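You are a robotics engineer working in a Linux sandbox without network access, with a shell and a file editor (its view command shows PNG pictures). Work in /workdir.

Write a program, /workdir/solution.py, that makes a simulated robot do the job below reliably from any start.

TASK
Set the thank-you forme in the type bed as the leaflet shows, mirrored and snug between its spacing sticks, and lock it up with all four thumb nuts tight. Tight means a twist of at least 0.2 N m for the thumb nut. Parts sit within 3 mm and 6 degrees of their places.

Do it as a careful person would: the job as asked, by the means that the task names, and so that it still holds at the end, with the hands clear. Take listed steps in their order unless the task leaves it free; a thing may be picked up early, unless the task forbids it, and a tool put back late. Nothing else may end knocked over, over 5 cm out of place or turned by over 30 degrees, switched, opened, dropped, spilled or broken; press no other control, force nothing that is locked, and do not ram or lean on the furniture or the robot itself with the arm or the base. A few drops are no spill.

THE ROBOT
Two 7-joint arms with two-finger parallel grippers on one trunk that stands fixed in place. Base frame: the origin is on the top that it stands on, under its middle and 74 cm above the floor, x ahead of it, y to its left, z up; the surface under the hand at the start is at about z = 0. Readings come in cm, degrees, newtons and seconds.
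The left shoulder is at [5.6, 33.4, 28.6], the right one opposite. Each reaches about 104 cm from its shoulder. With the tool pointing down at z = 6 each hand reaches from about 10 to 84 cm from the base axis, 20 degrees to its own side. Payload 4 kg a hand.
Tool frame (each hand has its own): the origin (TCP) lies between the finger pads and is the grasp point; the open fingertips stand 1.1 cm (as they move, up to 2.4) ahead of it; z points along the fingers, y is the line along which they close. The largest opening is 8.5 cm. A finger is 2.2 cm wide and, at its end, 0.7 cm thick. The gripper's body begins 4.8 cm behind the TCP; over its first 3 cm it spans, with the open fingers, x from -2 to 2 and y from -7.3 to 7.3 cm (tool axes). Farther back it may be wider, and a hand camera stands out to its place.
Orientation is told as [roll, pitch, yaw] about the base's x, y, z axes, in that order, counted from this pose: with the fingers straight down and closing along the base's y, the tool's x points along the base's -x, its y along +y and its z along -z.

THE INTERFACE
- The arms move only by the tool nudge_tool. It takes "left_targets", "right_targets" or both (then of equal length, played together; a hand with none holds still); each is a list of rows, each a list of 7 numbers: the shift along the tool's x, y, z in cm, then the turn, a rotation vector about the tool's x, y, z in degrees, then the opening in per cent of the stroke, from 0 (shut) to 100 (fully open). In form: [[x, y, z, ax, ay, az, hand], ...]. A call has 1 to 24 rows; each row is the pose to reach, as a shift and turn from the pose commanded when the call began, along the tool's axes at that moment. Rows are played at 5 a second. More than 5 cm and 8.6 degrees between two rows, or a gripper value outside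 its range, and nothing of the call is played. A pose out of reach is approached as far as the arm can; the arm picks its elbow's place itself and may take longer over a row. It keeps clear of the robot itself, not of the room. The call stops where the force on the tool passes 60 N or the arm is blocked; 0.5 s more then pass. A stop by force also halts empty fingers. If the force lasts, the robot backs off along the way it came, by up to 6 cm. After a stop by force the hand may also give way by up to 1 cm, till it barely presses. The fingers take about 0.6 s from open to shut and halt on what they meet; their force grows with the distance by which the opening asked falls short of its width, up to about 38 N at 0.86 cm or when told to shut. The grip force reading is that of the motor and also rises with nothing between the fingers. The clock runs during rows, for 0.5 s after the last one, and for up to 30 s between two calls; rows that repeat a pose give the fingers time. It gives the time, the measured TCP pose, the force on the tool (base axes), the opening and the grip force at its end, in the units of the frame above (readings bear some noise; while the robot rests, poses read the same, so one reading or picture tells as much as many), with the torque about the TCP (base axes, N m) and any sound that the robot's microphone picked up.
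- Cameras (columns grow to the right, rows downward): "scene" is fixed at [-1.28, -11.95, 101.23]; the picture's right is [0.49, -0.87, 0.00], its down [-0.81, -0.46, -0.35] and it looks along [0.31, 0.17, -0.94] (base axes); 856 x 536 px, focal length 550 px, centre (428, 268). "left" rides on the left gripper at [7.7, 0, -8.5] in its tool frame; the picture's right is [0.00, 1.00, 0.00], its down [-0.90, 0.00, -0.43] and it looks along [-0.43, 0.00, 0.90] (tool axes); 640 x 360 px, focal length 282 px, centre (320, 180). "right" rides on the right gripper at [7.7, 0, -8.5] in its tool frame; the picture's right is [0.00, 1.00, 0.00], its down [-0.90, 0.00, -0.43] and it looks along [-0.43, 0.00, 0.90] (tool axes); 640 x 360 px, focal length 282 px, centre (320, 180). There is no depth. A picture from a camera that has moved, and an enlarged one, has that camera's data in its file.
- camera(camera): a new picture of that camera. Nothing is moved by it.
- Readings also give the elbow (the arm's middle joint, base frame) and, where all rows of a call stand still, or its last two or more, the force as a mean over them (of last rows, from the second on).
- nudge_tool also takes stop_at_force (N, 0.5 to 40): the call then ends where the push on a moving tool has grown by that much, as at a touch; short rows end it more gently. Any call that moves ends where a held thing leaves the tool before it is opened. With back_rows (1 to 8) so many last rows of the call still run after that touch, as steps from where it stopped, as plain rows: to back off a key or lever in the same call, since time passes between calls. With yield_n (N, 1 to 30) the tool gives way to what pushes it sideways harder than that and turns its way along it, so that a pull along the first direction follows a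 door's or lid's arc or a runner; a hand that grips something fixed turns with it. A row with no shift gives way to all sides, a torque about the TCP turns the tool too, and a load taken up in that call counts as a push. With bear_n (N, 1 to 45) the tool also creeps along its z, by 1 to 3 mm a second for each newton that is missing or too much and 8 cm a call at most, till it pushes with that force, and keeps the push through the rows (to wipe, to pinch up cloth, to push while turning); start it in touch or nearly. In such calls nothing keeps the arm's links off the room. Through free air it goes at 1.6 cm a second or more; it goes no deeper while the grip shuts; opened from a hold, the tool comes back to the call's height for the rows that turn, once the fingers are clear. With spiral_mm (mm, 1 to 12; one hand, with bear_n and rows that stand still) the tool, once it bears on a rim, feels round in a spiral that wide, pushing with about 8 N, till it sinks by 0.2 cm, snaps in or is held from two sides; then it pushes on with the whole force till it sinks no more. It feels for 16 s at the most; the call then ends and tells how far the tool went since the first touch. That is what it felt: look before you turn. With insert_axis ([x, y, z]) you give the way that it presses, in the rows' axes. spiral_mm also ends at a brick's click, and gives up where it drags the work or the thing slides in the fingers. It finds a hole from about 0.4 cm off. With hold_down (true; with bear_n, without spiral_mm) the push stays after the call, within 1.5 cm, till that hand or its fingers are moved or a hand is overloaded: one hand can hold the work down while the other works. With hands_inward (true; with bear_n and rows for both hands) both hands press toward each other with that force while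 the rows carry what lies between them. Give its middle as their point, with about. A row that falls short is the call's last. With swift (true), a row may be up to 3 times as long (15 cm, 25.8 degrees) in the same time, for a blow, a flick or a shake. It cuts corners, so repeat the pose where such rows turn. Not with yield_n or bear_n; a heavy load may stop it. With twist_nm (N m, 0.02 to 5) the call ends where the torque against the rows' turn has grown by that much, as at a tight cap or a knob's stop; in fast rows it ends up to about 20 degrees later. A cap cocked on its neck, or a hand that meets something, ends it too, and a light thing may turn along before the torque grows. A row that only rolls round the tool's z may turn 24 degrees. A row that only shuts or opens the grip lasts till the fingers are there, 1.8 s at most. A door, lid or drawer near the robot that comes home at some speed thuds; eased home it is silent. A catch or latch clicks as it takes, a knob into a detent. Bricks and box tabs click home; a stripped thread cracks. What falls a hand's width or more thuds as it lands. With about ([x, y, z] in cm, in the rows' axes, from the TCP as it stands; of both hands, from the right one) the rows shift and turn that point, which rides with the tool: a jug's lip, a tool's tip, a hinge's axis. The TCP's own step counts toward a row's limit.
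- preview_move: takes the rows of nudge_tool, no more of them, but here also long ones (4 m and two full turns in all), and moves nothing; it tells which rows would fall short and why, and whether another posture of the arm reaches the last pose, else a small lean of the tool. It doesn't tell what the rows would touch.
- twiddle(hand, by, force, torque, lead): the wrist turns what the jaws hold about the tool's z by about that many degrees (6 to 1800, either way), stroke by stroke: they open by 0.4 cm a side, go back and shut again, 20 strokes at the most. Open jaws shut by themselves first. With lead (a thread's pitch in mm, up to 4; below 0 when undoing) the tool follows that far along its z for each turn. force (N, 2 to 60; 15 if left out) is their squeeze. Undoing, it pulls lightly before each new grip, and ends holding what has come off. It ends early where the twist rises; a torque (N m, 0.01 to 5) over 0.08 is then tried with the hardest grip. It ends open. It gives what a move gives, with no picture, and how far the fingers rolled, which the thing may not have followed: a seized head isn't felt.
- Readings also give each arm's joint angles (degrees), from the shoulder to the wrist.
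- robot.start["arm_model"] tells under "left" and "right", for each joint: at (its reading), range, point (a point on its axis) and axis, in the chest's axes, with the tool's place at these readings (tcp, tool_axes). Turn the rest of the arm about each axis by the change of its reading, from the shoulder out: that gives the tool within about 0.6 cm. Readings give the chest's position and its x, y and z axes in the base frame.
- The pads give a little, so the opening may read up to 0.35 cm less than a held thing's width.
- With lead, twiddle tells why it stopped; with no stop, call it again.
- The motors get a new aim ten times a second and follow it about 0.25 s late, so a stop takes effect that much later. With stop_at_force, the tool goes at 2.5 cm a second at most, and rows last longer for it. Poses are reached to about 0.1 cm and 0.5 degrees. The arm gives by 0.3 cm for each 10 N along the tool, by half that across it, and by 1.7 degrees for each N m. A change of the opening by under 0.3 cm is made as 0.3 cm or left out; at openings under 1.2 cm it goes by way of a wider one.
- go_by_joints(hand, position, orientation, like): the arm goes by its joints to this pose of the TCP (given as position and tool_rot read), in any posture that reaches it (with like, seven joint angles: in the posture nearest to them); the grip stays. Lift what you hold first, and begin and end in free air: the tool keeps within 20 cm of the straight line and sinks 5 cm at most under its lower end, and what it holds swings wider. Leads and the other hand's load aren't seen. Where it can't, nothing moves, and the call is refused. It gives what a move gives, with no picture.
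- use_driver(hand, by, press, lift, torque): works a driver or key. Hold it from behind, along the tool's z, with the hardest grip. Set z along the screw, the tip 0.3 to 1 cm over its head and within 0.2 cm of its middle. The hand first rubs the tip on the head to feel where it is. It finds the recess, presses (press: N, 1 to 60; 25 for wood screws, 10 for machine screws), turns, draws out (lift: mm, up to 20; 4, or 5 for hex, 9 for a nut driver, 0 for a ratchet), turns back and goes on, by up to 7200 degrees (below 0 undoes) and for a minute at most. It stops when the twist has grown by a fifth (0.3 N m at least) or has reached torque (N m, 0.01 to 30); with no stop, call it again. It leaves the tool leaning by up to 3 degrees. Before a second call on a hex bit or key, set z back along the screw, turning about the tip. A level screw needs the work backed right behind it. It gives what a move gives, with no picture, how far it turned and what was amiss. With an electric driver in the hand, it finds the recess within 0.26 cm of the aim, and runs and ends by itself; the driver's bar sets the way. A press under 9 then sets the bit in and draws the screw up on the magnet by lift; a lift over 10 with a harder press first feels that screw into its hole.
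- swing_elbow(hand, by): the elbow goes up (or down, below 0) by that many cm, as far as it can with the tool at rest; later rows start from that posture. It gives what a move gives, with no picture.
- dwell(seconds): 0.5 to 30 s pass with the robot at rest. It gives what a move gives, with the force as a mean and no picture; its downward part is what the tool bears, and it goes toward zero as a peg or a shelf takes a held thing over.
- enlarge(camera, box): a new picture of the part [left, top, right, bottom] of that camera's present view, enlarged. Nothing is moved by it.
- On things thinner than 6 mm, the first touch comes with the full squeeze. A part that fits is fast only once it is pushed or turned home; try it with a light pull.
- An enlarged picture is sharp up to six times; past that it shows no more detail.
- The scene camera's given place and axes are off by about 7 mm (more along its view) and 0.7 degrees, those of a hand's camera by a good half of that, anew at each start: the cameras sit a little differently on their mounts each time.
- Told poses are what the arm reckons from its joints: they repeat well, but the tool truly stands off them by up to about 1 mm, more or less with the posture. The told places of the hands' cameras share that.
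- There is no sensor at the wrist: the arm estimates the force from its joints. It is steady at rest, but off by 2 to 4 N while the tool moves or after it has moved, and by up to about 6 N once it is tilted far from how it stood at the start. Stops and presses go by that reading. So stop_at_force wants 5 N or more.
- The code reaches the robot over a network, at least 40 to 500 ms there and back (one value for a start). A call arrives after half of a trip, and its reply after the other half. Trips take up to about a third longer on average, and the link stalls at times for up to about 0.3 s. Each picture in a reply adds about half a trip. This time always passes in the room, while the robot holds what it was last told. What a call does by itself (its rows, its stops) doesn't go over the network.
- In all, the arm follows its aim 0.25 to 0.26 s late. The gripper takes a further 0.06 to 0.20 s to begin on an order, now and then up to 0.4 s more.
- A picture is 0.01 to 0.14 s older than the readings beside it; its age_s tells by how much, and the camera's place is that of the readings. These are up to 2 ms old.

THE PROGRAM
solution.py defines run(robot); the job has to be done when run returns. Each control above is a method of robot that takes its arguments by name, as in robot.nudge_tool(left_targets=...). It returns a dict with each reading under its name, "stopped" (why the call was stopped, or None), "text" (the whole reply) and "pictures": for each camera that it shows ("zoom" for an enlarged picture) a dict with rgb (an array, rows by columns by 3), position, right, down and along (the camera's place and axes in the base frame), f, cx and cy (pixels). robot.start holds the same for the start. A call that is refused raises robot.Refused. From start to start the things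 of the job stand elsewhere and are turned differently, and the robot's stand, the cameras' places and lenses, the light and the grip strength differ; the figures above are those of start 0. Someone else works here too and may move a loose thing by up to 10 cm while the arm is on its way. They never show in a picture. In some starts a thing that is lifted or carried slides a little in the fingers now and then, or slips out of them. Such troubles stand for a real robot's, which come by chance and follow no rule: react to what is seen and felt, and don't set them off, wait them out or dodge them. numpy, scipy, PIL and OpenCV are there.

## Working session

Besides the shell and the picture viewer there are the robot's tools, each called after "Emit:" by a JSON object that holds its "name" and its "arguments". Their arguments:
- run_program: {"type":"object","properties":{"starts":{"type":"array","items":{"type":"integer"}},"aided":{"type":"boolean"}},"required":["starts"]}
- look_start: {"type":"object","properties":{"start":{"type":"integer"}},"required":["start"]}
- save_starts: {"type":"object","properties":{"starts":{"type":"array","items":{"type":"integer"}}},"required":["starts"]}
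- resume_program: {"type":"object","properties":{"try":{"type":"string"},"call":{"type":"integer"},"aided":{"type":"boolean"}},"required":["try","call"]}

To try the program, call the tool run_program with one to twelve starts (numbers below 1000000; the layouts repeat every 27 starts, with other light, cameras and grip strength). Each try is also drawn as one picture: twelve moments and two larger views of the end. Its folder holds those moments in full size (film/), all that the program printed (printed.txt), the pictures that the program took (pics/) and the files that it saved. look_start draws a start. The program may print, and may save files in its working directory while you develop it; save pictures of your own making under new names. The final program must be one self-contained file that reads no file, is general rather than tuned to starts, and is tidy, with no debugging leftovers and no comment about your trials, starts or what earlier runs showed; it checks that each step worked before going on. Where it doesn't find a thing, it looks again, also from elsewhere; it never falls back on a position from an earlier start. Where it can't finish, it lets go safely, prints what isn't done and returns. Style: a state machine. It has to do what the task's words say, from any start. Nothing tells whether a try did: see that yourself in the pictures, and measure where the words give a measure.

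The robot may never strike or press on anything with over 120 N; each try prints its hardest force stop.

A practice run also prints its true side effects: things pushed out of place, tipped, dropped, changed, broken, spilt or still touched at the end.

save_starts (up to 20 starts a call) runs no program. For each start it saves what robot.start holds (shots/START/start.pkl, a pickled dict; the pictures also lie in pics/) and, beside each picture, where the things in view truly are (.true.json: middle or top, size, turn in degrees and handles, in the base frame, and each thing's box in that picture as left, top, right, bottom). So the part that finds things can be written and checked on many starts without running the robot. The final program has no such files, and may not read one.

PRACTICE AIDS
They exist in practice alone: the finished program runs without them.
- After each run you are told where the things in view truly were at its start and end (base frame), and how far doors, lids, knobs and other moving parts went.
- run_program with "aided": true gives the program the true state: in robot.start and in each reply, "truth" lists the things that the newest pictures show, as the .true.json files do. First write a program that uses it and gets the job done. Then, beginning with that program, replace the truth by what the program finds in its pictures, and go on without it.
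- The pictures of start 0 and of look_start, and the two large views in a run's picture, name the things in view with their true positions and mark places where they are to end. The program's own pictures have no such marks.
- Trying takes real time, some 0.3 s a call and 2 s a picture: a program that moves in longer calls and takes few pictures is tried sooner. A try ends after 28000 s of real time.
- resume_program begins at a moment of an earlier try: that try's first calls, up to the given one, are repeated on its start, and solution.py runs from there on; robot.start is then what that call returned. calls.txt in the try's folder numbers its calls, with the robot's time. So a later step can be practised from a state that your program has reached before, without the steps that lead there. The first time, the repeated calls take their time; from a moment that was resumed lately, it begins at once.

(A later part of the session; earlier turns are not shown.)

```bash
cd /workdir/dev; sed -n 1,440p p4_job.py
```

```text
# ---------------------------------------------------------------- gripping

UP = np.array([0, 0, 1.0])
SMALL_LEANS, LARGE_LEANS = range(-35, 36, 5), range(-60, 61, 5)


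def twins(shape, pose):
    """The poses in which a part looks the same as in this one."""
    step = {"stick": 180, "nut": 30}.get(shape.kind, 360)
    return [pose @ turn(z=yaw) for yaw in range(0, 360, step)]


def deviation(shape, pose, goal):
    """How far a part is from a goal, as a shift and a turn in the goal's axes."""
    if shape is NUT:
        pose = pose @ turn(z=-heading((inv(goal) @ pose)[:, 0]))
    if shape.name in (STICK.name, "H", "O") and pose[:3, 0] @ goal[:3, 0] < 0:
        pose = pose @ turn(z=180)
    return between(goal, pose)


def settled(thing):
    """The thing as it would lie flat, with the least turn."""
    axes = thing.pose[:3, :3].T
    if thing.shape is NUT:
        axes = [axes[2], unit(np.cross(axes[2], np.cross(UP, axes[2])))]
    axis = max([*axes, *np.negative(axes)], key=lambda axis: axis[2])
    tilt = unit(np.cross(axis, UP)) * np.degrees(np.arccos(min(axis[2], 1)))
    return Thing(thing.shape, moved(thing.pose, (0, 0, 0, *tilt)))


def righted(thing):
    """A tumbled thing after the quarter turn that brings it nearer to standing right way up."""
    pose = settled(thing).pose
    axes = [np.cross(pose[:3, 2], UP), pose[:3, 1], pose[:3, 2]]
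    axis = next(axis for axis in axes
                if norm(axis[:2]) > 0.9 and np.abs(axis @ pose[:3, :3]) @ thing.shape.size < STROKE)
    return Thing(thing.shape, moved(pose, (0, 0, 0, *(90 * axis))))


@dataclass
class Grip:
    """A way to hold a part: its pose in the tool's frame, and its width between the pads.

    With a cant, the hand is tipped toward one finger as it takes the part."""
    cost: float
    held: np.ndarray
    width: float
    cant: float

    def tool(self, pose):
        return pose @ inv(self.held)

    def taking(self, pose):
        tips = shift(z=fingertip(self.width))
        return self.tool(pose) @ tips @ turn(x=self.cant) @ inv(tips)


def grips(thing, tips, leans=None, cants=(0,)):
    """Ways to grip a thing from above, with the fingertips at these heights over its foot.

    Without leans the grip is square: upright, in the middle and across the thing's own y."""
    flat = settled(thing)
    shape, pose, foot = flat.shape, flat.pose, flat.foot
    height = 2 * (pose[2, 3] - foot)
    if shape is not NUT:
        jaws = [(12 * (axis != 1), heading(pose[:, axis]), shape.size[axis])
                for axis in (range(3) if leans else [1])
                if abs(pose[2, axis]) < 0.5 and shape.size[axis] < STROKE]
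    elif abs(pose[2, 2]) < 0.5:
        jaws = [(0, heading(pose[:, 2]) + 90, shape.size[0])]
    else:
        jaws = [(0, heading(pose[:, 0]) + yaw, shape.size[0]) for yaw in range(0, 180, 30)]
    far = 2.5 if shape.size[0] > STROKE > height else 0.45
    found = []
    for (cost, yaw, width), side, tip, lean, offset, cant in product(
            jaws, (-90, 90), tips, leans or [0], (0, far, -far) if leans else [0], cants):
        level = foot + max(tip, 0.2 + 1.1 * abs(np.sin(np.radians(lean))) + 0.4 * abs(cant), height - 3.5)
        tool = (shift(*pose[:2, 3], level) @ turn(z=yaw + side) @ shift(offset) @ turn(y=lean)
                @ DOWN @ shift(z=-fingertip(width)))
        found.append(Grip(cost + 12 * (offset != 0) + 15 * (tip != tips[0]) + 40 * abs(cant),
                          inv(tool) @ pose, width, 50 * cant / (width + 1.5)))
    return found


def carrying_grips(thing, leans=SMALL_LEANS, cants=(0,)):
    return grips(thing, (0.75, 1.35) if thing.shape.kind == "sort" else (0.3, 0.85), leans, cants)


def hand_room(tool, width, opening, boxes):
    """The least distance of the hand from the boxes while the fingers move from a width to an opening."""
    fingers = apply(tool, [point for gap in np.linspace(width, opening, 3) for point in finger_points(gap)])
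    centres = np.vstack([fingers, apply(tool, HAND_BALLS[3:, :3])])
    radii = np.r_[np.zeros(len(fingers)), HAND_BALLS[3:, 3]]
    return np.min(np.array([centres[:, 2], *(box_distance(centres, *box) for box in boxes)]) - radii)


@dataclass
class Transfer:
    """A planned move of the present thing, and the state that ends it."""
    arm: Arm
    grip: Grip
    opening: float
    goal: np.ndarray
    finish: object


# ---------------------------------------------------------------- the job

# Where to look for parts, in the bed's frame.
SURVEY = [(36, 10), (8, 32), (-14, 6), (-16, 28), (-37, 26), (-36, 2)]
CLEAR_HEIGHT = 8      # of the hand over a grip, on its way to it or from it
HOVER_HEIGHT = 3      # of the hand over a grip, for the last look at the part
CARRY_HEIGHT = 4.6    # of a carried part's foot over the table: over the studs and nuts
SLACK = 0.2           # how far each finger opens to let go
SNUG = 0.12           # how far past touching a push is aimed; the arm gives by that much
THREAD = 0.6          # how far a nut runs down its stud
NUT_TORQUE = 0.4
MOST_TRIES, MOST_TROUBLES = 16, 20


def around(point, radius):
    return np.add(point, np.c_[circle(radius, corners=8), np.zeros(8)])


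def works_at(arm, tool):
    return arm.reaches(tool) and arm.reaches(raised(tool, CLEAR_HEIGHT))


def torque_reached(report):
    """The torque that the wrist reached, by the reason that it gives for ending a twiddle."""
    slipped = re.search(r"at about (\d+\.\d+) N m", report)
    return float(slipped[1]) if slipped else NUT_TORQUE * ("torque asked" in report)


class Job:
    """The state machine. Each state is a method that returns the next one."""

    def __init__(self, robot):
        self.rig = Rig(robot)
        self.arm = self.rig.arms[0]
        self.slots = leaflet_slots()
        self.bed = self.leaflet = self.case = None
        self.things, self.survey_views = [], []
        self.slot = self.thing = self.transfer = self.missing = None
        self.jammed = False
        self.troubles = 0

    def run(self):
        state = self.find_bed
        while state:
            try:
                state = state()
            except Trouble as trouble:
                print(f"{state.__name__}: {trouble}")
                self.troubles += 1
                if state == self.finish:
                    break
                state = self.recover if self.troubles < MOST_TROUBLES else self.finish
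        left = [slot.label for slot in self.slots if not slot.done]
        print(f"Not done: {', '.join(left)}." if left else "The forme is set and locked up.")

    # ---- what is known of the table

    def placed(self, slot):
        """The part of a slot as it sits when it is in place."""
        return Thing(slot.shape, self.bed @ slot.pose)

    def known(self, kind=None):
        """The loose and the placed parts, or those of one kind."""
        things = self.things + [self.placed(slot) for slot in self.slots if slot.filled]
        return [thing for thing in things if thing is not self.thing and kind in (None, thing.shape.kind)]

    def higher_than(self, thing):
        return [other for other in self.known() if other.pose[2, 3] > thing.pose[2, 3] + 0.25]

    def is_new(self, thing):
        return all(norm(thing.pose[:3, 3] - old.pose[:3, 3]) > 1.1 for old in self.known(thing.shape.kind))

    def lacks(self, shape):
        return (sum(thing.shape is shape for thing in self.things)
                < sum(slot.shape is shape and not slot.filled for slot in self.slots))

    def in_bed(self, pose, margin=0):
        offset = (inv(self.bed) @ pose)[:2, 3] - BED_MIDDLE[:2]
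        return bool(np.all(np.abs(offset) < BED.size[:2] / 2 + margin))

    def on_table(self, pose):
        """Whether a place is off the robot and the leaflet, whose pictures look like the parts."""
        return all(box_distance(pose[:3, 3], *box[:2]) > -0.5 for box in self.rig.obstacles)

    def floor(self, pose):
        """The level of the table, the case's floor or the bed's plate under a pose."""
        if self.in_bed(pose):
            return PLATE_Z
        return float(levels(pose[:3, 3], [(self.case.pose, CASE.size)] if self.case else []))

    def boxes(self, pose, radius=14):
        """What stands round a pose, the present thing apart."""
        boxes = [(self.bed @ place, size) for place, size in BED_BOXES]
        boxes += [(self.case.pose @ place, size) for place, size in CASE_BOXES if self.case]
        boxes += [(thing.pose, size) for thing in self.known() for size in thing.shape.boxes]
        return [box for box in boxes if box_distance((*pose[:2, 3], 1), *box) < radius]

    def remember(self, seen):
        for thing in seen:
            if not any(slot.filled and slot.shape is thing.shape and apart(self.bed @ slot.pose, thing.pose) < 1.5
                       for slot in self.slots):
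                self.things = [old for old in self.things if apart(old.pose, thing.pose) > 1.1] + [thing]

    def lose(self, shape, place):
        """Forgets the present thing and has it looked for, starting at a place."""
        self.things = [thing for thing in self.things if thing is not self.thing]
        self.missing = shape, np.array([*place[:2, 3], 0])
        return self.search

    def doubt_forme(self):
        """Marks the parts of the forme that can be seen whole, to be looked at again."""
        for slot, following in zip(self.slots, self.slots[1:]):
            slot.doubted = slot.filled and (slot.shape.kind == "sort" or slot.shape is STICK and not following.filled)

    def sits_in(self, slot, thing):
        error = deviation(slot.shape, thing.pose, self.bed @ slot.pose)
        if slot.shape is NUT:
            return norm(error[:2]) < 0.5 and error[2] < THREAD + 0.4 and thing.pose[2, 2] > 0.95
        return norm(error[:2]) < (0.3 if slot.shape is BAR else 0.2) and error[2] < 0.3 and norm(error[3:]) < 3

    def before_slot(self, thing):
        """Whether a sort or stick stands on the plate, ready to be slid into its slot."""
        x, y, z, *turned = deviation(thing.shape, thing.pose, self.bed @ self.slot.pose)
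        return (thing.shape.kind in ("sort", "stick") and thing.upright
                and -0.4 < x < 2.5 and -0.4 < y < 4.6 and abs(z) < 0.3 and norm(turned) < 12)

    def free_spots(self, thing):
        """Poses for a thing on bare table, near it and toward the bed first."""
        bare = [(view, view.mask("table")) for view in self.survey_views]
        grid = np.array(list(product(np.linspace(-1, 1, 9), repeat=3))) * (thing.shape.size / 2 + 2.5)
        middle = apply(self.bed, BED_MIDDLE)[:2]
        places = sorted(product(np.arange(18, 60, 3.0), np.arange(-45, 50, 3.0)),
                        key=lambda place: norm(place - thing.pose[:2, 3]) + 0.5 * norm(place - middle))
        for place, yaw in product(places, (0, 45, -45, 90, -90, 135, -135, 180)):
            pose = turn(z=yaw) @ thing.pose
            pose[:3, 3] = *place, thing.pose[2, 3] - thing.foot
            area = apply(pose, grid) * (1, 1, 0)
            if (np.any([sample(mask, view.project(area)[None])[0] for view, mask in bare], axis=0).all()
                    and all(box_distance(area + (0, 0, 0.7), *box[:2]).min() > 0.6
                            for box in self.boxes(pose) + self.rig.obstacles)):
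                yield pose

    # ---- looking

    def look_at(self, point, height, unlike=()):
        """Brings a camera over the point: as squarely as it can, or else from other sides than these views."""
        sights = [(point - view.pose[:3, 3])[:2] / height for view in unlike]
        options = []
        for arm, yaw, lean, ahead, aside in product(self.rig.arms, range(0, 360, 30), (0, 12, -12, 24, -24),
                                                    (0.15, 0.45), (0, 0.4, -0.4)):
            outward = heading(point - arm.shoulder)
            attitude = turn(z=outward) @ turn(y=lean) @ turn(z=yaw - outward) @ DOWN
            sight = apply(turn(z=yaw), (ahead, aside, -1))
            x, y, z = sight @ (attitude @ CAMERA)[:3, :3]
            tool = shift(*(point - sight * height - apply(attitude, CAMERA[:3, 3]))) @ attitude
            if abs(x / z) < 0.55 and -0.12 < y / z < 0.1 and arm.reaches(tool, 2):
                slant = -min(norm(sight[:2] - other) for other in sights) if sights else norm(sight[:2])
                options.append((60 * slant + abs(lean) + self.effort(arm, tool), arm, tool))
        if not options:
            raise Trouble("no camera can be brought there")
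        _, arm, tool = min(options, key=lambda option: option[0])
        self.arm, arm.opening = arm, STROKE
        arm.travel(tool)

    def look_at_bed(self, radius=0):
        """Renews the bed's pose from where the hand is, searching within a radius. Tells whether it was seen."""
        view = self.arm.look(apply(self.bed, BED_MIDDLE + BED.corners * (1 + radius / 10)))
        level = raised(self.bed, -self.bed[2, 3])
        view.hide(self.known())
        if self.arm.holding:
            view.hide([Thing(self.thing.shape, self.arm.pose @ self.transfer.grip.held)])
        bed = fit(BED, level, [view], (0.1, 0.1, 0.03, 0.02, 0.02, 0.1), 0.3)
        if bed.quality < 0.7:
            nearby = [level @ shift(*step) for step in product(range(-radius, radius + 1, 3), repeat=2)]
            pushed = best_fit(BED, nearby, [view], (1, 1, 0.03, 0.02, 0.02, 3), 2)
            bed = pushed if pushed.quality > max(0.7, bed.quality + 0.15) else bed
        if bed.quality > GOOD_FIT:
            self.bed = shift(*bed.pose[:3, 3]) @ turn(z=heading(bed.pose[:, 0]))
        return bed.quality > GOOD_FIT

    def overlook_bed(self):
        """Looks down on the whole bed, which may have been pushed out of its place."""
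        self.look_at(apply(self.bed, (7, 6, PLATE_Z)), 26)
        self.look_at_bed(9)

    def scan(self, point, height, radius, sorts):
        """Looks down on the table round a point. Returns the view, if any, and the parts that lie flat."""
        try:
            self.look_at(point, height)
        except Trouble:
            return None, []
        view = self.arm.look(around(point, radius))
        self.survey_views = (self.survey_views + [view])[:10]
        for pose, length, width in view.blobs("case", 0):
            if abs(length - CASE.size[0]) < 3 and abs(width - CASE.size[1]) < 3:
                case = best_fit(CASE, [pose, pose @ turn(z=90)], [view], reach=2)
                if case.quality > GOOD_FIT and view.shows(apply(case.pose, CASE.edges[:, 0])).mean() > 0.76:
                    self.case = case
        seen = find_plain_parts(view, self.floor)
        for rivals in islice(match_glyphs(view, point, radius, self.floor), 18) if sorts else ():
            place = rivals[0].pose[:3, 3]
            if self.on_table(rivals[0].pose):
                seen += find_sorts(self.arm.look(around(place, 3.5)), place, 1.5, self.floor)
        return view, sorted((thing for thing in seen if self.on_table(thing.pose)), key=lambda thing: thing.quality)

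    def silhouettes(self, shape, pose, views):
        supports = [(place, size) for place, size in self.boxes(pose, shape.size.max() / 2 + 2)
                    if max(size[:2]) > 0.6 or shape is not BAR]
        return Silhouettes(shape, views, self.known(shape.kind), supports)

    def examine(self, shape, pose):
        """Looks at a place from three sides. Returns the new part there, whichever way up it lies, or None."""
        point, views = np.array([*pose[:2, 3], 2]), []
        for _ in range(3):
            self.look_at(point, 20, views)
            views.append(self.arm.look(around(point, shape.size.max() / 2 + 3)))
        silhouettes = self.silhouettes(shape, pose, views)
        thing = silhouettes.anywhere(pose)
        if thing.quality < FAIR_FIT or not self.is_new(thing):
            return None
        if shape.kind != "sort":
            thing = silhouettes.sharpened(thing.pose)
            if shape is not NUT and thing.pose[2, 2] < 0:
                thing.pose = thing.pose @ turn(y=180)
        elif thing.pose[2, 2] > 0.99:
            flat = settled(thing)
            support = levels(apply(flat.pose, 0.85 * shape.body), silhouettes.supports).max()
            flat.pose = raised(flat.pose, support - flat.foot)
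            return next(filter(None, (self.see_again(view, flat) for view in views)), None)
        return thing if thing.quality > FAIR_FIT else None

    def see_again(self, view, thing):
        """The thing as the view shows it near its known pose, or None."""
        shape = thing.shape
        if shape.kind == "sort" and not thing.upright:
            seen = self.silhouettes(shape, thing.pose, [view]).near(thing.pose)
            return seen if seen.quality > FAIR_FIT else None
        view.hide(self.higher_than(thing))
        if shape.kind == "sort":
            sorts = find_sorts(view, thing.pose[:3, 3], 1.2, lambda _: thing.foot)
            seen = next((sort for sort in sorts if sort.shape is shape), None)
        else:
            seen = best_fit(shape, lookalikes(shape, thing.pose), [view])
        if seen is None or seen.quality < FAIR_FIT:
            return None
        if shape.name != "H" or self.in_bed(seen.pose):
            seen.pose = thing.pose @ motion(deviation(shape, seen.pose, thing.pose))
        return seen

    def measure_hold(self):
        """Sees how the thing sits in the fingers, in which it may have slid."""
        arm, grip, shape = self.arm, self.transfer.grip, self.thing.shape
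        if not arm.holding:
            raise Trouble(f"the {shape.name} has left the fingers")
        pads = arm.pose @ shift(z=fingertip(grip.width) - 0.5)
        from_pads = inv(pads) @ arm.pose @ grip.held
        view = arm.look(apply(pads @ from_pads, 1.2 * shape.corners))

        def local_pose(x, view):
            return inv(view.pose) @ pads @ motion(x) @ from_pads

        x, quality = fit_edges(shape, [view], local_pose, (0.3, 0.03, 0.3, 0.1, 0.3, 0.2), 0.5)
        if x[2] < 0.25:
            x, quality = fit_edges(shape, [view], local_pose, (0.3, 0.03, 0.005, 0.1, 0.1, 0.2), 0.25)
        if quality > 0.45:
            grip.held = inv(arm.pose) @ pads @ motion(x) @ from_pads

    # ---- planning

    def effort(self, arm, tool):
        """A cost for bringing an arm to a pose from where it is."""
        return 8 * (arm is not self.arm) + abs(arm.stance(tool)[5] - arm.roll) / 30 + arm.strain(tool)

    def handiest(self, ways):
        """The arm and the pose, of those given, that take the least effort."""
        ways = [way for way in ways if works_at(*way)]
        if not ways:
            raise Trouble("no hand reaches there")
        return min(ways, key=lambda way: self.effort(*way))

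    def plan(self, thing, options, goals, finish):
        """The cheapest Transfer that takes the thing to the first goal that can be reached, or None."""
        picks, boxes = [], self.boxes(thing.pose)
        for grip in options:
            tool = grip.taking(thing.pose)
            arms = [arm for arm in self.rig.arms if works_at(arm, tool)]
            spare = next((spare for spare in (1.4, 0.9, 0.6, 0.4)
                          if arms and hand_room(tool, grip.width, grip.width + 1.6 * spare, boxes) > 0.05), None)
            if spare:
                cost = grip.cost + 14 / spare + 60 * norm(tool[:2, 2]) + sum(
                    50 * (tool[:3, 1] @ failed[:3, 1]) ** 2 / (1 + 2 * norm(tool[:3, 3] - failed[:3, 3]))
                    for failed in self.slot.failed_grips)
                picks += [(cost + self.effort(arm, tool), arm, grip, grip.width + spare) for arm in arms]
        for goal in goals if picks else ():
            boxes, best, least = self.boxes(goal), None, np.inf
            for (cost, arm, grip, opening), twin in product(sorted(picks, key=lambda pick: pick[0]),
                                                            twins(thing.shape, goal)):
                tool = grip.tool(twin)
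                if (cost < least and works_at(arm, tool) and cost + arm.strain(tool) < least
                        and hand_room(tool, grip.width, grip.width + 2 * SLACK, boxes) > 0.03):
                    best, least = Transfer(arm, grip, opening, twin, finish), cost + arm.strain(tool)
            if best:
                return best
        return None

    def plan_fitting(self, thing):
        """The move that ends with a sort, bar or nut in its slot."""
        shape, goal = thing.shape, self.bed @ self.slot.pose
        if not thing.upright:
            return None
        if shape is BAR:
            return self.plan(thing, grips(thing, [0.55]), [raised(goal, rise) for rise in (1.05, 1.9)], self.lay_bar)
        if shape is NUT:
            return self.plan(thing, grips(thing, [0.45]), [goal], self.start_nut)
        options = grips(thing, STICK.size[2] + np.array([0.14, 0.4]))
        for grip in options:
            grip.held = grip.held @ shift(-0.2)
        return self.plan(thing, options, [goal], self.slide_sort)

    def plan_entry(self, thing):
        """The move that stands a sort or stick on the plate before its slot."""
        offsets = ([(0.35, 2.1)] if thing.shape is STICK
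                   else [(0.3, 1.6), (0.3, 2.5), (0.8, 1.6), (1.8, 1.6), (1.8, 3.9)])
        goals = [self.bed @ self.slot.pose @ shift(*offset) for offset in offsets]
        return self.plan(thing, carrying_grips(thing), goals, self.put_down)

    def plan_righting(self, thing):
        """The move that gives a tumbled part a quarter turn."""
        goals = islice(self.free_spots(righted(thing)), 160)
        return self.plan(thing, carrying_grips(thing, LARGE_LEANS), goals, self.put_down)

    def plan_aside(self, thing, onward=lambda thing: True):
        """The move that lays the thing on bare table, where onward has a move for it."""
```

```bash
cd /workdir/dev; sed -n 441,860p p4_job.py
```

```text
        def goals():
            spots = islice(self.free_spots(settled(thing)), 400)
            return islice((spot for spot in spots if onward(Thing(thing.shape, spot))), 40)

        return (self.plan(thing, carrying_grips(thing), goals(), self.put_down)
                or self.plan(thing, carrying_grips(thing, LARGE_LEANS, (0, -1, 1)), goals(), self.put_down))

    def plan_drag(self, thing):
        """The move that draws the thing along under the fingertips, to where it can be gripped."""
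        def suits(goal):
            way = [apply(pose, thing.shape.body) for pose in np.linspace(thing.pose, goal, 10)[1:]]
            return (all(box_distance(np.add(way, (0, 0, 0.3)), pose, size).min() > rounding
                        for pose, size, rounding in obstacles)
                    and self.plan(Thing(thing.shape, goal), carrying_grips(thing), [goal], None))

        obstacles = self.rig.obstacles + [(*box, 0) for box in self.boxes(thing.pose, 20)]
        top = shift(*thing.pose[:2, 3], 2 * thing.pose[2, 3] - thing.foot)
        tools = [top @ shift(z=1.1 * abs(np.sin(np.radians(lean)))) @ turn(z=yaw) @ turn(y=lean) @ DOWN
                 @ shift(z=-fingertip(0)) for yaw, lean in product(range(0, 360, 15), SMALL_LEANS)]
        goals = (shift(*step) @ thing.pose for length in (9, 4, 13) for step in circle(length, corners=12))
        return self.plan(thing, [Grip(0, inv(tool) @ thing.pose, 0, 0) for tool in tools],
                         filter(suits, goals), self.drag)

    def plan_approach(self, thing):
        """The next move of the thing toward its slot."""
        if not settled(thing).upright:
            onward = self.plan_righting
        else:
            onward = self.plan_fitting if thing.shape in (BAR, NUT) else self.plan_entry
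        return onward(thing) or self.plan_aside(thing, onward) or self.plan_drag(thing)

    # ---- handling

    def let_go(self):
        arm = self.arm
        self.thing.pose = self.transfer.goal
        arm.set_fingers(max(arm.gap, self.transfer.grip.width) + 2 * SLACK)
        arm.line(raised(arm.pose, 0.8), raised(arm.pose, 2.2), raised(arm.pose, CLEAR_HEIGHT))

    def pusher(self, slot, x, y, z, yaw):
        """The tool's pose with the shut fingertips at a place in a stick's slot."""
        return self.bed @ slot.pose @ shift(x, y, z + fingertip(0) - 0.25) @ turn(z=yaw) @ DOWN

    def reach_over(self, slot):
        """Brings a hand over a stick's slot. Returns its turn against the slot."""
        self.arm, tool = self.handiest((arm, self.pusher(slot, 4, 1, 0, yaw))
                                       for arm in self.rig.arms for yaw in (0, 180)
                                       if all(works_at(arm, self.pusher(slot, x, 2, 0, yaw)) for x in (0, 9)))
        self.arm.opening = STROKE
        yaw = heading(-(inv(self.bed) @ tool)[:, 0])
        self.arm.travel(self.pusher(slot, 0, 1, CLEAR_HEIGHT, yaw))
        self.look_at_bed()
        return yaw

    def push_home(self, slot, offset, yaw):
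        """Pushes a stick up to the line above it and along to the side fence, where the fingers have room."""
        arm = self.arm
        end, side = STICK.size[:2] / 2 + 1.12
        x, y = np.maximum(offset, 0) + 0.55
        arm.set_fingers(0)
        for start, stop in (((0, side + y), (0, side - SNUG)), ((end + x, 0.7), (end - SNUG, 0.7))):
            start, stop = (self.pusher(slot, *place, 0, yaw) for place in (start, stop))
            if hand_room(start, 0, 0, self.boxes(start)) > 0:
                if arm.line(raised(start, 3.5)) or arm.feel(start):
                    raise Trouble("the fingers met something on their way down")
                if arm.feel(stop, stop, stop, start, step=0.3):
                    arm.line(start)
                arm.line(raised(start, 3.5))
        arm.line(self.pusher(slot, 0, 0, CLEAR_HEIGHT, yaw), step=3)
        arm.set_fingers(STROKE)

    def thread_on(self):
        """Lowers the held part over the tips of its studs."""
        arm, shape, grip = self.arm, self.thing.shape, self.transfer.grip
        goal = self.placed(self.slot)
        if shape is NUT:
            goal.pose = goal.pose @ turn(z=heading((inv(goal.pose) @ arm.pose @ grip.held)[:, 0]))
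        touch = raised(grip.tool(goal.pose), STUD_Z - goal.foot)
        arm.feel(raised(touch, 0.35))
        arm.feel(raised(touch, -0.55), step=0.15)
        if arm.pose[2, 3] > touch[2, 3] - 0.3:
            arm.feel_round()
        if arm.pose[2, 3] > touch[2, 3] - 0.3 or apart(arm.pose, touch) > 0.5:
            raise Trouble(f"the {shape.name} did not go onto its stud")

    # ---- states

    def find_bed(self):
        for arm in self.rig.arms:
            self.bed = find_bed(arm.look())
            if self.bed is not None:
                return self.find_leaflet
        for bearing, arm in product((25, 0, 50), self.rig.arms):
            for yaw in (60, 100):
                arm.fly(shift(*arm.shoulder[:2], 34) @ turn(z=-arm.side * bearing) @ shift(30)
                        @ turn(z=-arm.side * (yaw - bearing / 2)) @ turn(y=-12) @ DOWN)
                self.bed = find_bed(arm.look())
                if self.bed is not None:
                    return self.find_leaflet
        raise Trouble("the bed is not to be seen")

    def find_leaflet(self):
        """Locates the leaflet with the scene camera, and once more with the arms out of its view."""
        for _ in range(2):
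            view = View(self.rig.call("camera", camera="scene")["pictures"]["scene"])
            self.leaflet = find_leaflet(view, self.bed)
            self.rig.learn_room(self.bed, *self.leaflet)
            for arm in self.rig.arms:
                arm.park()
        return self.calibrate

    def calibrate(self):
        """Finds how each camera sits on its mount, and how it sees the table, from views of the bed."""
        for self.arm in self.rig.arms[::-1]:
            arm, middle = self.arm, apply(self.bed, BED_MIDDLE)
            facing = shift(*middle) @ turn(z=heading(middle - arm.shoulder))
            rolls = np.array([-135, -80, -25, 25, 80, 135]) * (1 if arm.roll < 0 else -1)
            views = []
            for roll, aside, height in zip(rolls, (8, -8, 8, -8, 8, -8), (20, 10, 20, 10, 10, 20)):
                poses = [facing @ turn(y=-lean) @ turn(z=180 + roll) @ shift(2, y, height) @ DOWN
                         for lean in (0, 8, -8, 16, -16) for y in (aside, -aside, 0)]
                pose = next(filter(arm.reaches, poses), None)
                if pose is not None:
                    arm.travel(pose)
                    views.append(arm.look(apply(self.bed, BED_MIDDLE + 1.1 * BED.corners)))
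            x, quality = fit_edges(
                BED, views, lambda x, view: inv(view.pose @ motion(x[6:])) @ self.bed @ motion(x),
                (2, 2, 0.01, 0.02, 0.02, 5, 0.4, 0.4, 0.6, 0.4, 0.4, 0.4), 1.5)
            if len(views) < 3 or quality < GOOD_FIT:
                raise Trouble("the cameras could not be calibrated on the bed")
            self.bed = self.bed @ motion(x * (1, 1, 0, 0, 0, 1, *[0] * 6))
            arm.mount_error = arm.mount_error @ motion(x[6:])
            rim = apply(self.bed, BED_MIDDLE + (BED.edges[:, 0] - BED_MIDDLE) * (1.25, 1.25, 0))
            colours = np.vstack([sample(view.log_colour, view.project(rim)[None])[0][view.shows(rim)]
                                 for view in views])
            arm.table_colour = np.median(colours - colours[:, 1:2], axis=0)
        self.rig.learn_room(self.bed, *self.leaflet)
        return self.survey

    def survey(self):
        """Notes where the parts lie."""
        for spot in SURVEY:
            at_case = spot[0] > BED_X
            self.remember(self.scan(apply(self.bed, (*spot, 0)), 34, 17 if at_case else 30, at_case)[1])
        return self.next_step

    def next_step(self):
        """Turns to the first step of the leaflet that is not done."""
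        self.thing = None
        self.slot = next((slot for slot in self.slots if not slot.done), self.slots[-1])
        if any(slot.doubted for slot in self.slots) and not any(self.in_bed(thing.pose) for thing in self.things):
            return self.inspect
        self.slot.tries += 1
        if self.slot.done or self.slot.tries > MOST_TRIES:
            return self.finish
        return self.tighten if self.slot.filled else self.choose

    def choose(self):
        """Settles on the part to move for the present slot, and on its move."""
        slot, goal = self.slot, self.bed @ self.slot.pose
        candidates = sorted((thing for thing in self.things if thing.shape is slot.shape),
                            key=lambda thing: apart(thing.pose, goal) - 20 * self.in_bed(thing.pose, 2))
        for self.thing in candidates:
            if self.sits_in(slot, self.thing):
                return self.accept
        for self.thing in self.things:
            if self.in_bed(self.thing.pose, 1) and (self.jammed or self.thing.shape is not slot.shape):
                self.transfer = self.plan_aside(self.thing)
                if self.transfer:
                    return self.approach
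        if self.jammed:
            return self.tamp
        self.thing = None
        for self.thing in candidates:
            ready = self.before_slot(self.thing)
            if ready:
                self.thing.pose = goal @ motion(deviation(slot.shape, self.thing.pose, goal))
            if ready and slot.shape is STICK:
                return self.push_stick
            self.transfer = ready and self.plan_fitting(self.thing) or self.plan_approach(self.thing)
            if self.transfer:
                return self.approach
        fellows = [thing for thing in self.things if thing.shape.kind == slot.shape.kind]
        return self.lose(slot.shape, (self.thing or next(iter(fellows), self.placed(slot))).pose)

    def search(self):
        """Looks for a missing part: where it was lost, then over the whole table."""
        shape, place = self.missing
        if self.in_bed(shift(*place), 3):
            self.overlook_bed()
        aside = apply(turn(z=140 * self.slot.tries), (5, 0, 0))
        spots = [place] + [apply(self.bed, (*spot, 0)) + aside for spot in SURVEY + [BED_MIDDLE[:2]]]
        for spot in sorted(spots, key=lambda spot: norm(spot - place)):
            view, seen = self.scan(spot, 30, 18 if shape.kind == "sort" else 25, shape.kind == "sort")
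            fresh = [thing for thing in seen[::-1] if thing.shape is shape and self.is_new(thing)]
            self.remember(thing for thing in seen if thing not in fresh and (thing.shape.glyph or self.is_new(thing)))
            patches = view.blobs(shape.kind, 2, self.known(shape.kind) + fresh) if view else []
            strays = [pose for pose, length, _ in patches
                      if 0.4 * shape.size.max() < length < shape.size.max() + 4 and self.on_table(pose)]
            for pose in [thing.pose for thing in fresh] + sorted(strays, key=lambda pose: norm(pose[:3, 3] - spot)):
                if self.lacks(shape):
                    with suppress(Trouble):
                        self.remember(filter(None, [self.examine(shape, pose)]))
            if not self.lacks(shape):
                return self.next_step
        self.slot.tries += 3
        return self.next_step

    def approach(self):
        """Brings the hand over the thing and takes a last close look at it."""
        thing, grip = self.thing, self.transfer.grip
        arm = self.arm = self.transfer.arm
        arm.opening = self.transfer.opening
        tool = grip.taking(thing.pose)
        self.slot.failed_grips.append(tool)
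        arm.travel(raised(tool, CLEAR_HEIGHT))
        self.slot.failed_grips.pop()
        if self.in_bed(thing.pose):
            self.look_at_bed()
        arm.line(raised(tool, HOVER_HEIGHT))
        seen = self.see_again(arm.look(thing.surroundings()), thing)
        if seen:
            change, thing.pose = between(thing.pose, seen.pose), seen.pose
            if norm(change[:3]) < 0.5 and norm(change[3:]) < 5:
                return self.drag if self.transfer.finish == self.drag else self.pick
        arm.line(raised(tool, CLEAR_HEIGHT))
        return self.next_step if seen else self.lose(thing.shape, thing.pose)

    def pick(self):
        """Grips the thing."""
        arm, thing, grip = self.arm, self.thing, self.transfer.grip
        tool = grip.taking(thing.pose)
        self.slot.failed_grips.append(tool)
        if arm.feel(raised(tool, 2.2), tool):
            raise Trouble("the fingers met something on their way down")
        arm.set_fingers(0)
        if abs(arm.gap - grip.width) > (0.35 if thing.upright and not grip.cant else 0.6):
            arm.set_fingers(self.transfer.opening)
            raise Trouble(f"the fingers did not close squarely on the {thing.shape.name}")
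        self.slot.failed_grips.pop()
        grip.held = shift(*between(arm.pose, tool)[:3] * (1, 0, 1)) @ grip.held
        return self.slide_sort if self.transfer.finish == self.slide_sort else self.carry

    def carry(self):
        """Takes the thing over its goal, clear of all that stands on the way."""
        arm, shape, grip = self.arm, self.thing.shape, self.transfer.grip
        here, goal = Thing(shape, arm.pose @ grip.held), Thing(shape, self.transfer.goal)
        arm.load = apply(grip.held, shape.corners)
        stopped = arm.line(raised(arm.pose, max(0, CARRY_HEIGHT - here.foot)), step=1.2)
        if stopped:
            raise Trouble(stopped)
        arm.travel(raised(grip.tool(goal.pose), CARRY_HEIGHT - goal.foot), step=2.5)
        self.measure_hold()
        if self.in_bed(goal.pose):
            place = inv(self.bed) @ goal.pose
            self.look_at_bed()
            self.transfer.goal = self.bed @ place
        return self.transfer.finish

    def put_down(self):
        self.arm.feel(raised(self.transfer.grip.tool(self.transfer.goal), -0.06))
        self.let_go()
        return self.next_step

    def drag(self):
        """Draws the thing toward its goal under the shut fingertips, and has it looked for there."""
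        start, end = (raised(self.transfer.grip.tool(pose), -0.25) for pose in (self.thing.pose, self.transfer.goal))
        self.arm.set_fingers(0)
        self.arm.line(raised(start, 1))
        self.arm.line(start, start, end, raised(end, 3), step=1)
        self.arm.set_fingers(STROKE)
        self.arm.line(raised(end, CLEAR_HEIGHT))
        return self.lose(self.thing.shape, self.transfer.goal)

    def slide_sort(self):
        """Sets the sort against its neighbour and the stick above its line, with a light push."""
        goal = self.transfer.goal = self.bed @ self.slot.pose
        ahead = between(goal, self.thing.pose)[1]
        way = [self.thing.pose @ shift(z=0.12), goal @ shift(0.25, ahead, 0.12), goal @ shift(0.25, 0.1, 0.08),
               goal @ shift(-SNUG, 0.05, 0.06), goal @ shift(-SNUG, -SNUG, 0.05), goal @ shift(-SNUG / 2, -SNUG / 2)]
        self.arm.feel(*map(self.transfer.grip.tool, way))
        self.let_go()
        return self.check

    def push_stick(self):
        """Pushes the stick that lies before its slot into it."""
        yaw = self.reach_over(self.slot)
        seen = self.see_again(self.arm.look(self.thing.surroundings()), self.thing)
        if seen is None or not self.before_slot(seen):
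            return self.lose(STICK, self.thing.pose)
        self.push_home(self.slot, deviation(STICK, seen.pose, self.bed @ self.slot.pose)[:2], yaw)
        return self.check

    def tamp(self):
        """Closes the forme up at each stick, after a lock bar has found no room beside it."""
        self.thing, self.jammed = None, False
        for slot in self.slots:
            if slot.shape is STICK and slot.filled:
                self.push_home(slot, (0.35, 0.6), self.reach_over(slot))
        self.doubt_forme()
        return self.next_step

    def lay_bar(self):
        """Threads the bar onto its studs as far as the fingers have room, and lets it slide home."""
        arm = self.arm
        self.thread_on()
        arm.feel(raised(arm.pose, self.transfer.grip.tool(self.transfer.goal)[2, 3] - arm.pose[2, 3]), step=0.2)
        self.transfer.goal = self.bed @ self.slot.pose
        self.let_go()
        return self.check

    def start_nut(self):
        """Sets the nut on its stud, down to where the thread begins."""
        self.thread_on()
        self.let_go()
        return self.check

    def tighten(self):
        """Spins the nut down its thread until it takes the torque."""
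        loose = Thing(NUT, raised(self.bed @ self.slot.pose, THREAD))
        arm, tool = self.handiest(product(self.rig.arms, [grip.tool(loose.pose) for grip in grips(loose, [0.3])]))
        self.arm, arm.opening = arm, NUT.size[0] + 1
        arm.travel(raised(tool, CLEAR_HEIGHT))
        if arm.line(raised(tool, 2)) or arm.feel(tool):
            raise Trouble("the fingers met something on their way down")
        for _ in range(5):
            report = self.rig.call("twiddle", hand=arm.name, by=1800, lead=1, torque=NUT_TORQUE)["stopped"] or ""
            arm.opening = arm.gap
            if report:
                break
            arm.feel(shift(*tool[:3, 3]) @ turn(z=heading(-arm.pose[:, 0])) @ DOWN)
        self.slot.tight = torque_reached(report) >= 0.75 * NUT_TORQUE
        arm.line(raised(arm.pose, 2.5))
        arm.opening = STROKE
        arm.line(raised(arm.pose, CLEAR_HEIGHT - 2.5))
        return self.check

    def sees_placed(self, slot):
        """Whether a picture from where the hand is shows the slot's part in its place."""
        goal = self.placed(slot)
        view = self.arm.look(goal.surroundings())
        view.hide(self.higher_than(goal))
        if slot.shape is NUT:
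            seen = best_fit(NUT, [goal.pose, raised(goal.pose, THREAD)], [view], (0.04, 0.04, 0.5, 0.1, 0.1, 1), 0.3)
            slot.tight = slot.tight and seen.pose[2, 3] < goal.pose[2, 3] + THREAD / 2
        else:
            seen = fit(slot.shape, goal.pose, [view], reach=0.3)
        return seen.quality > FAIR_FIT and self.sits_in(slot, seen)

    def check(self):
        """Sees whether the part sits in its slot."""
        slot = self.slot
        if self.look_at_bed() and self.sees_placed(slot):
            return self.accept
        self.overlook_bed()
        if self.sees_placed(slot):
            return self.accept
        slot.filled = slot.tight = False
        self.jammed = slot.shape is BAR
        return self.lose(slot.shape, self.bed @ slot.pose)

    def accept(self):
        """Books the part as placed. The forme is looked over when it is complete, and again at the end."""
        self.slot.filled, self.jammed = True, False
        self.things = [thing for thing in self.things if thing is not self.thing]
        if self.slot.shape in (STICK, NUT) and all(slot.done for slot in self.slots if slot.shape is self.slot.shape):
            self.doubt_forme()
        return self.next_step

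    def inspect(self):
        """Looks from above whether the bed and the parts in doubt are still in their places."""
        self.overlook_bed()
        for slot in self.slots:
            doubted, slot.doubted = slot.doubted, False
            if doubted and not self.sees_placed(slot):
                slot.filled = False
                return self.lose(slot.shape, self.bed @ slot.pose)
        return self.next_step

    def recover(self):
        """Puts back what the hand still holds, or else frees the hand and has the part looked for."""
        arm = self.arm
        self.rig.call("dwell", seconds=1)
        if arm.holding:
            goals = (goal for goal in chain([self.thing.pose], self.free_spots(self.thing))
                     if works_at(arm, self.transfer.grip.tool(goal)))
            self.transfer.goal, self.transfer.finish = next(goals, self.thing.pose), self.put_down
            return self.carry
        place = arm.pose if arm.opening == 0 or self.thing is None else self.thing.pose
        arm.line(raised(arm.pose, max(0, 12 - arm.pose[2, 3])))
        arm.set_fingers(STROKE)
        if self.slot is None:
            return self.find_bed
        if self.in_bed(place, 6):
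            self.doubt_forme()
        return self.lose(self.thing.shape, place) if self.thing else self.next_step

    def finish(self):
        """Sets down what is still held and takes both hands away, open."""
        if self.arm.holding:
            self.arm.feel(raised(self.arm.pose, -CARRY_HEIGHT - 1))
            self.let_go()
        for arm in (self.arm, self.arm.other):
            if not arm.parked:
                arm.line(raised(arm.pose, max(0, 12 - arm.pose[2, 3])))
                arm.opening = STROKE
                arm.park()
        return None


def run(robot):
    Job(robot).run()
```

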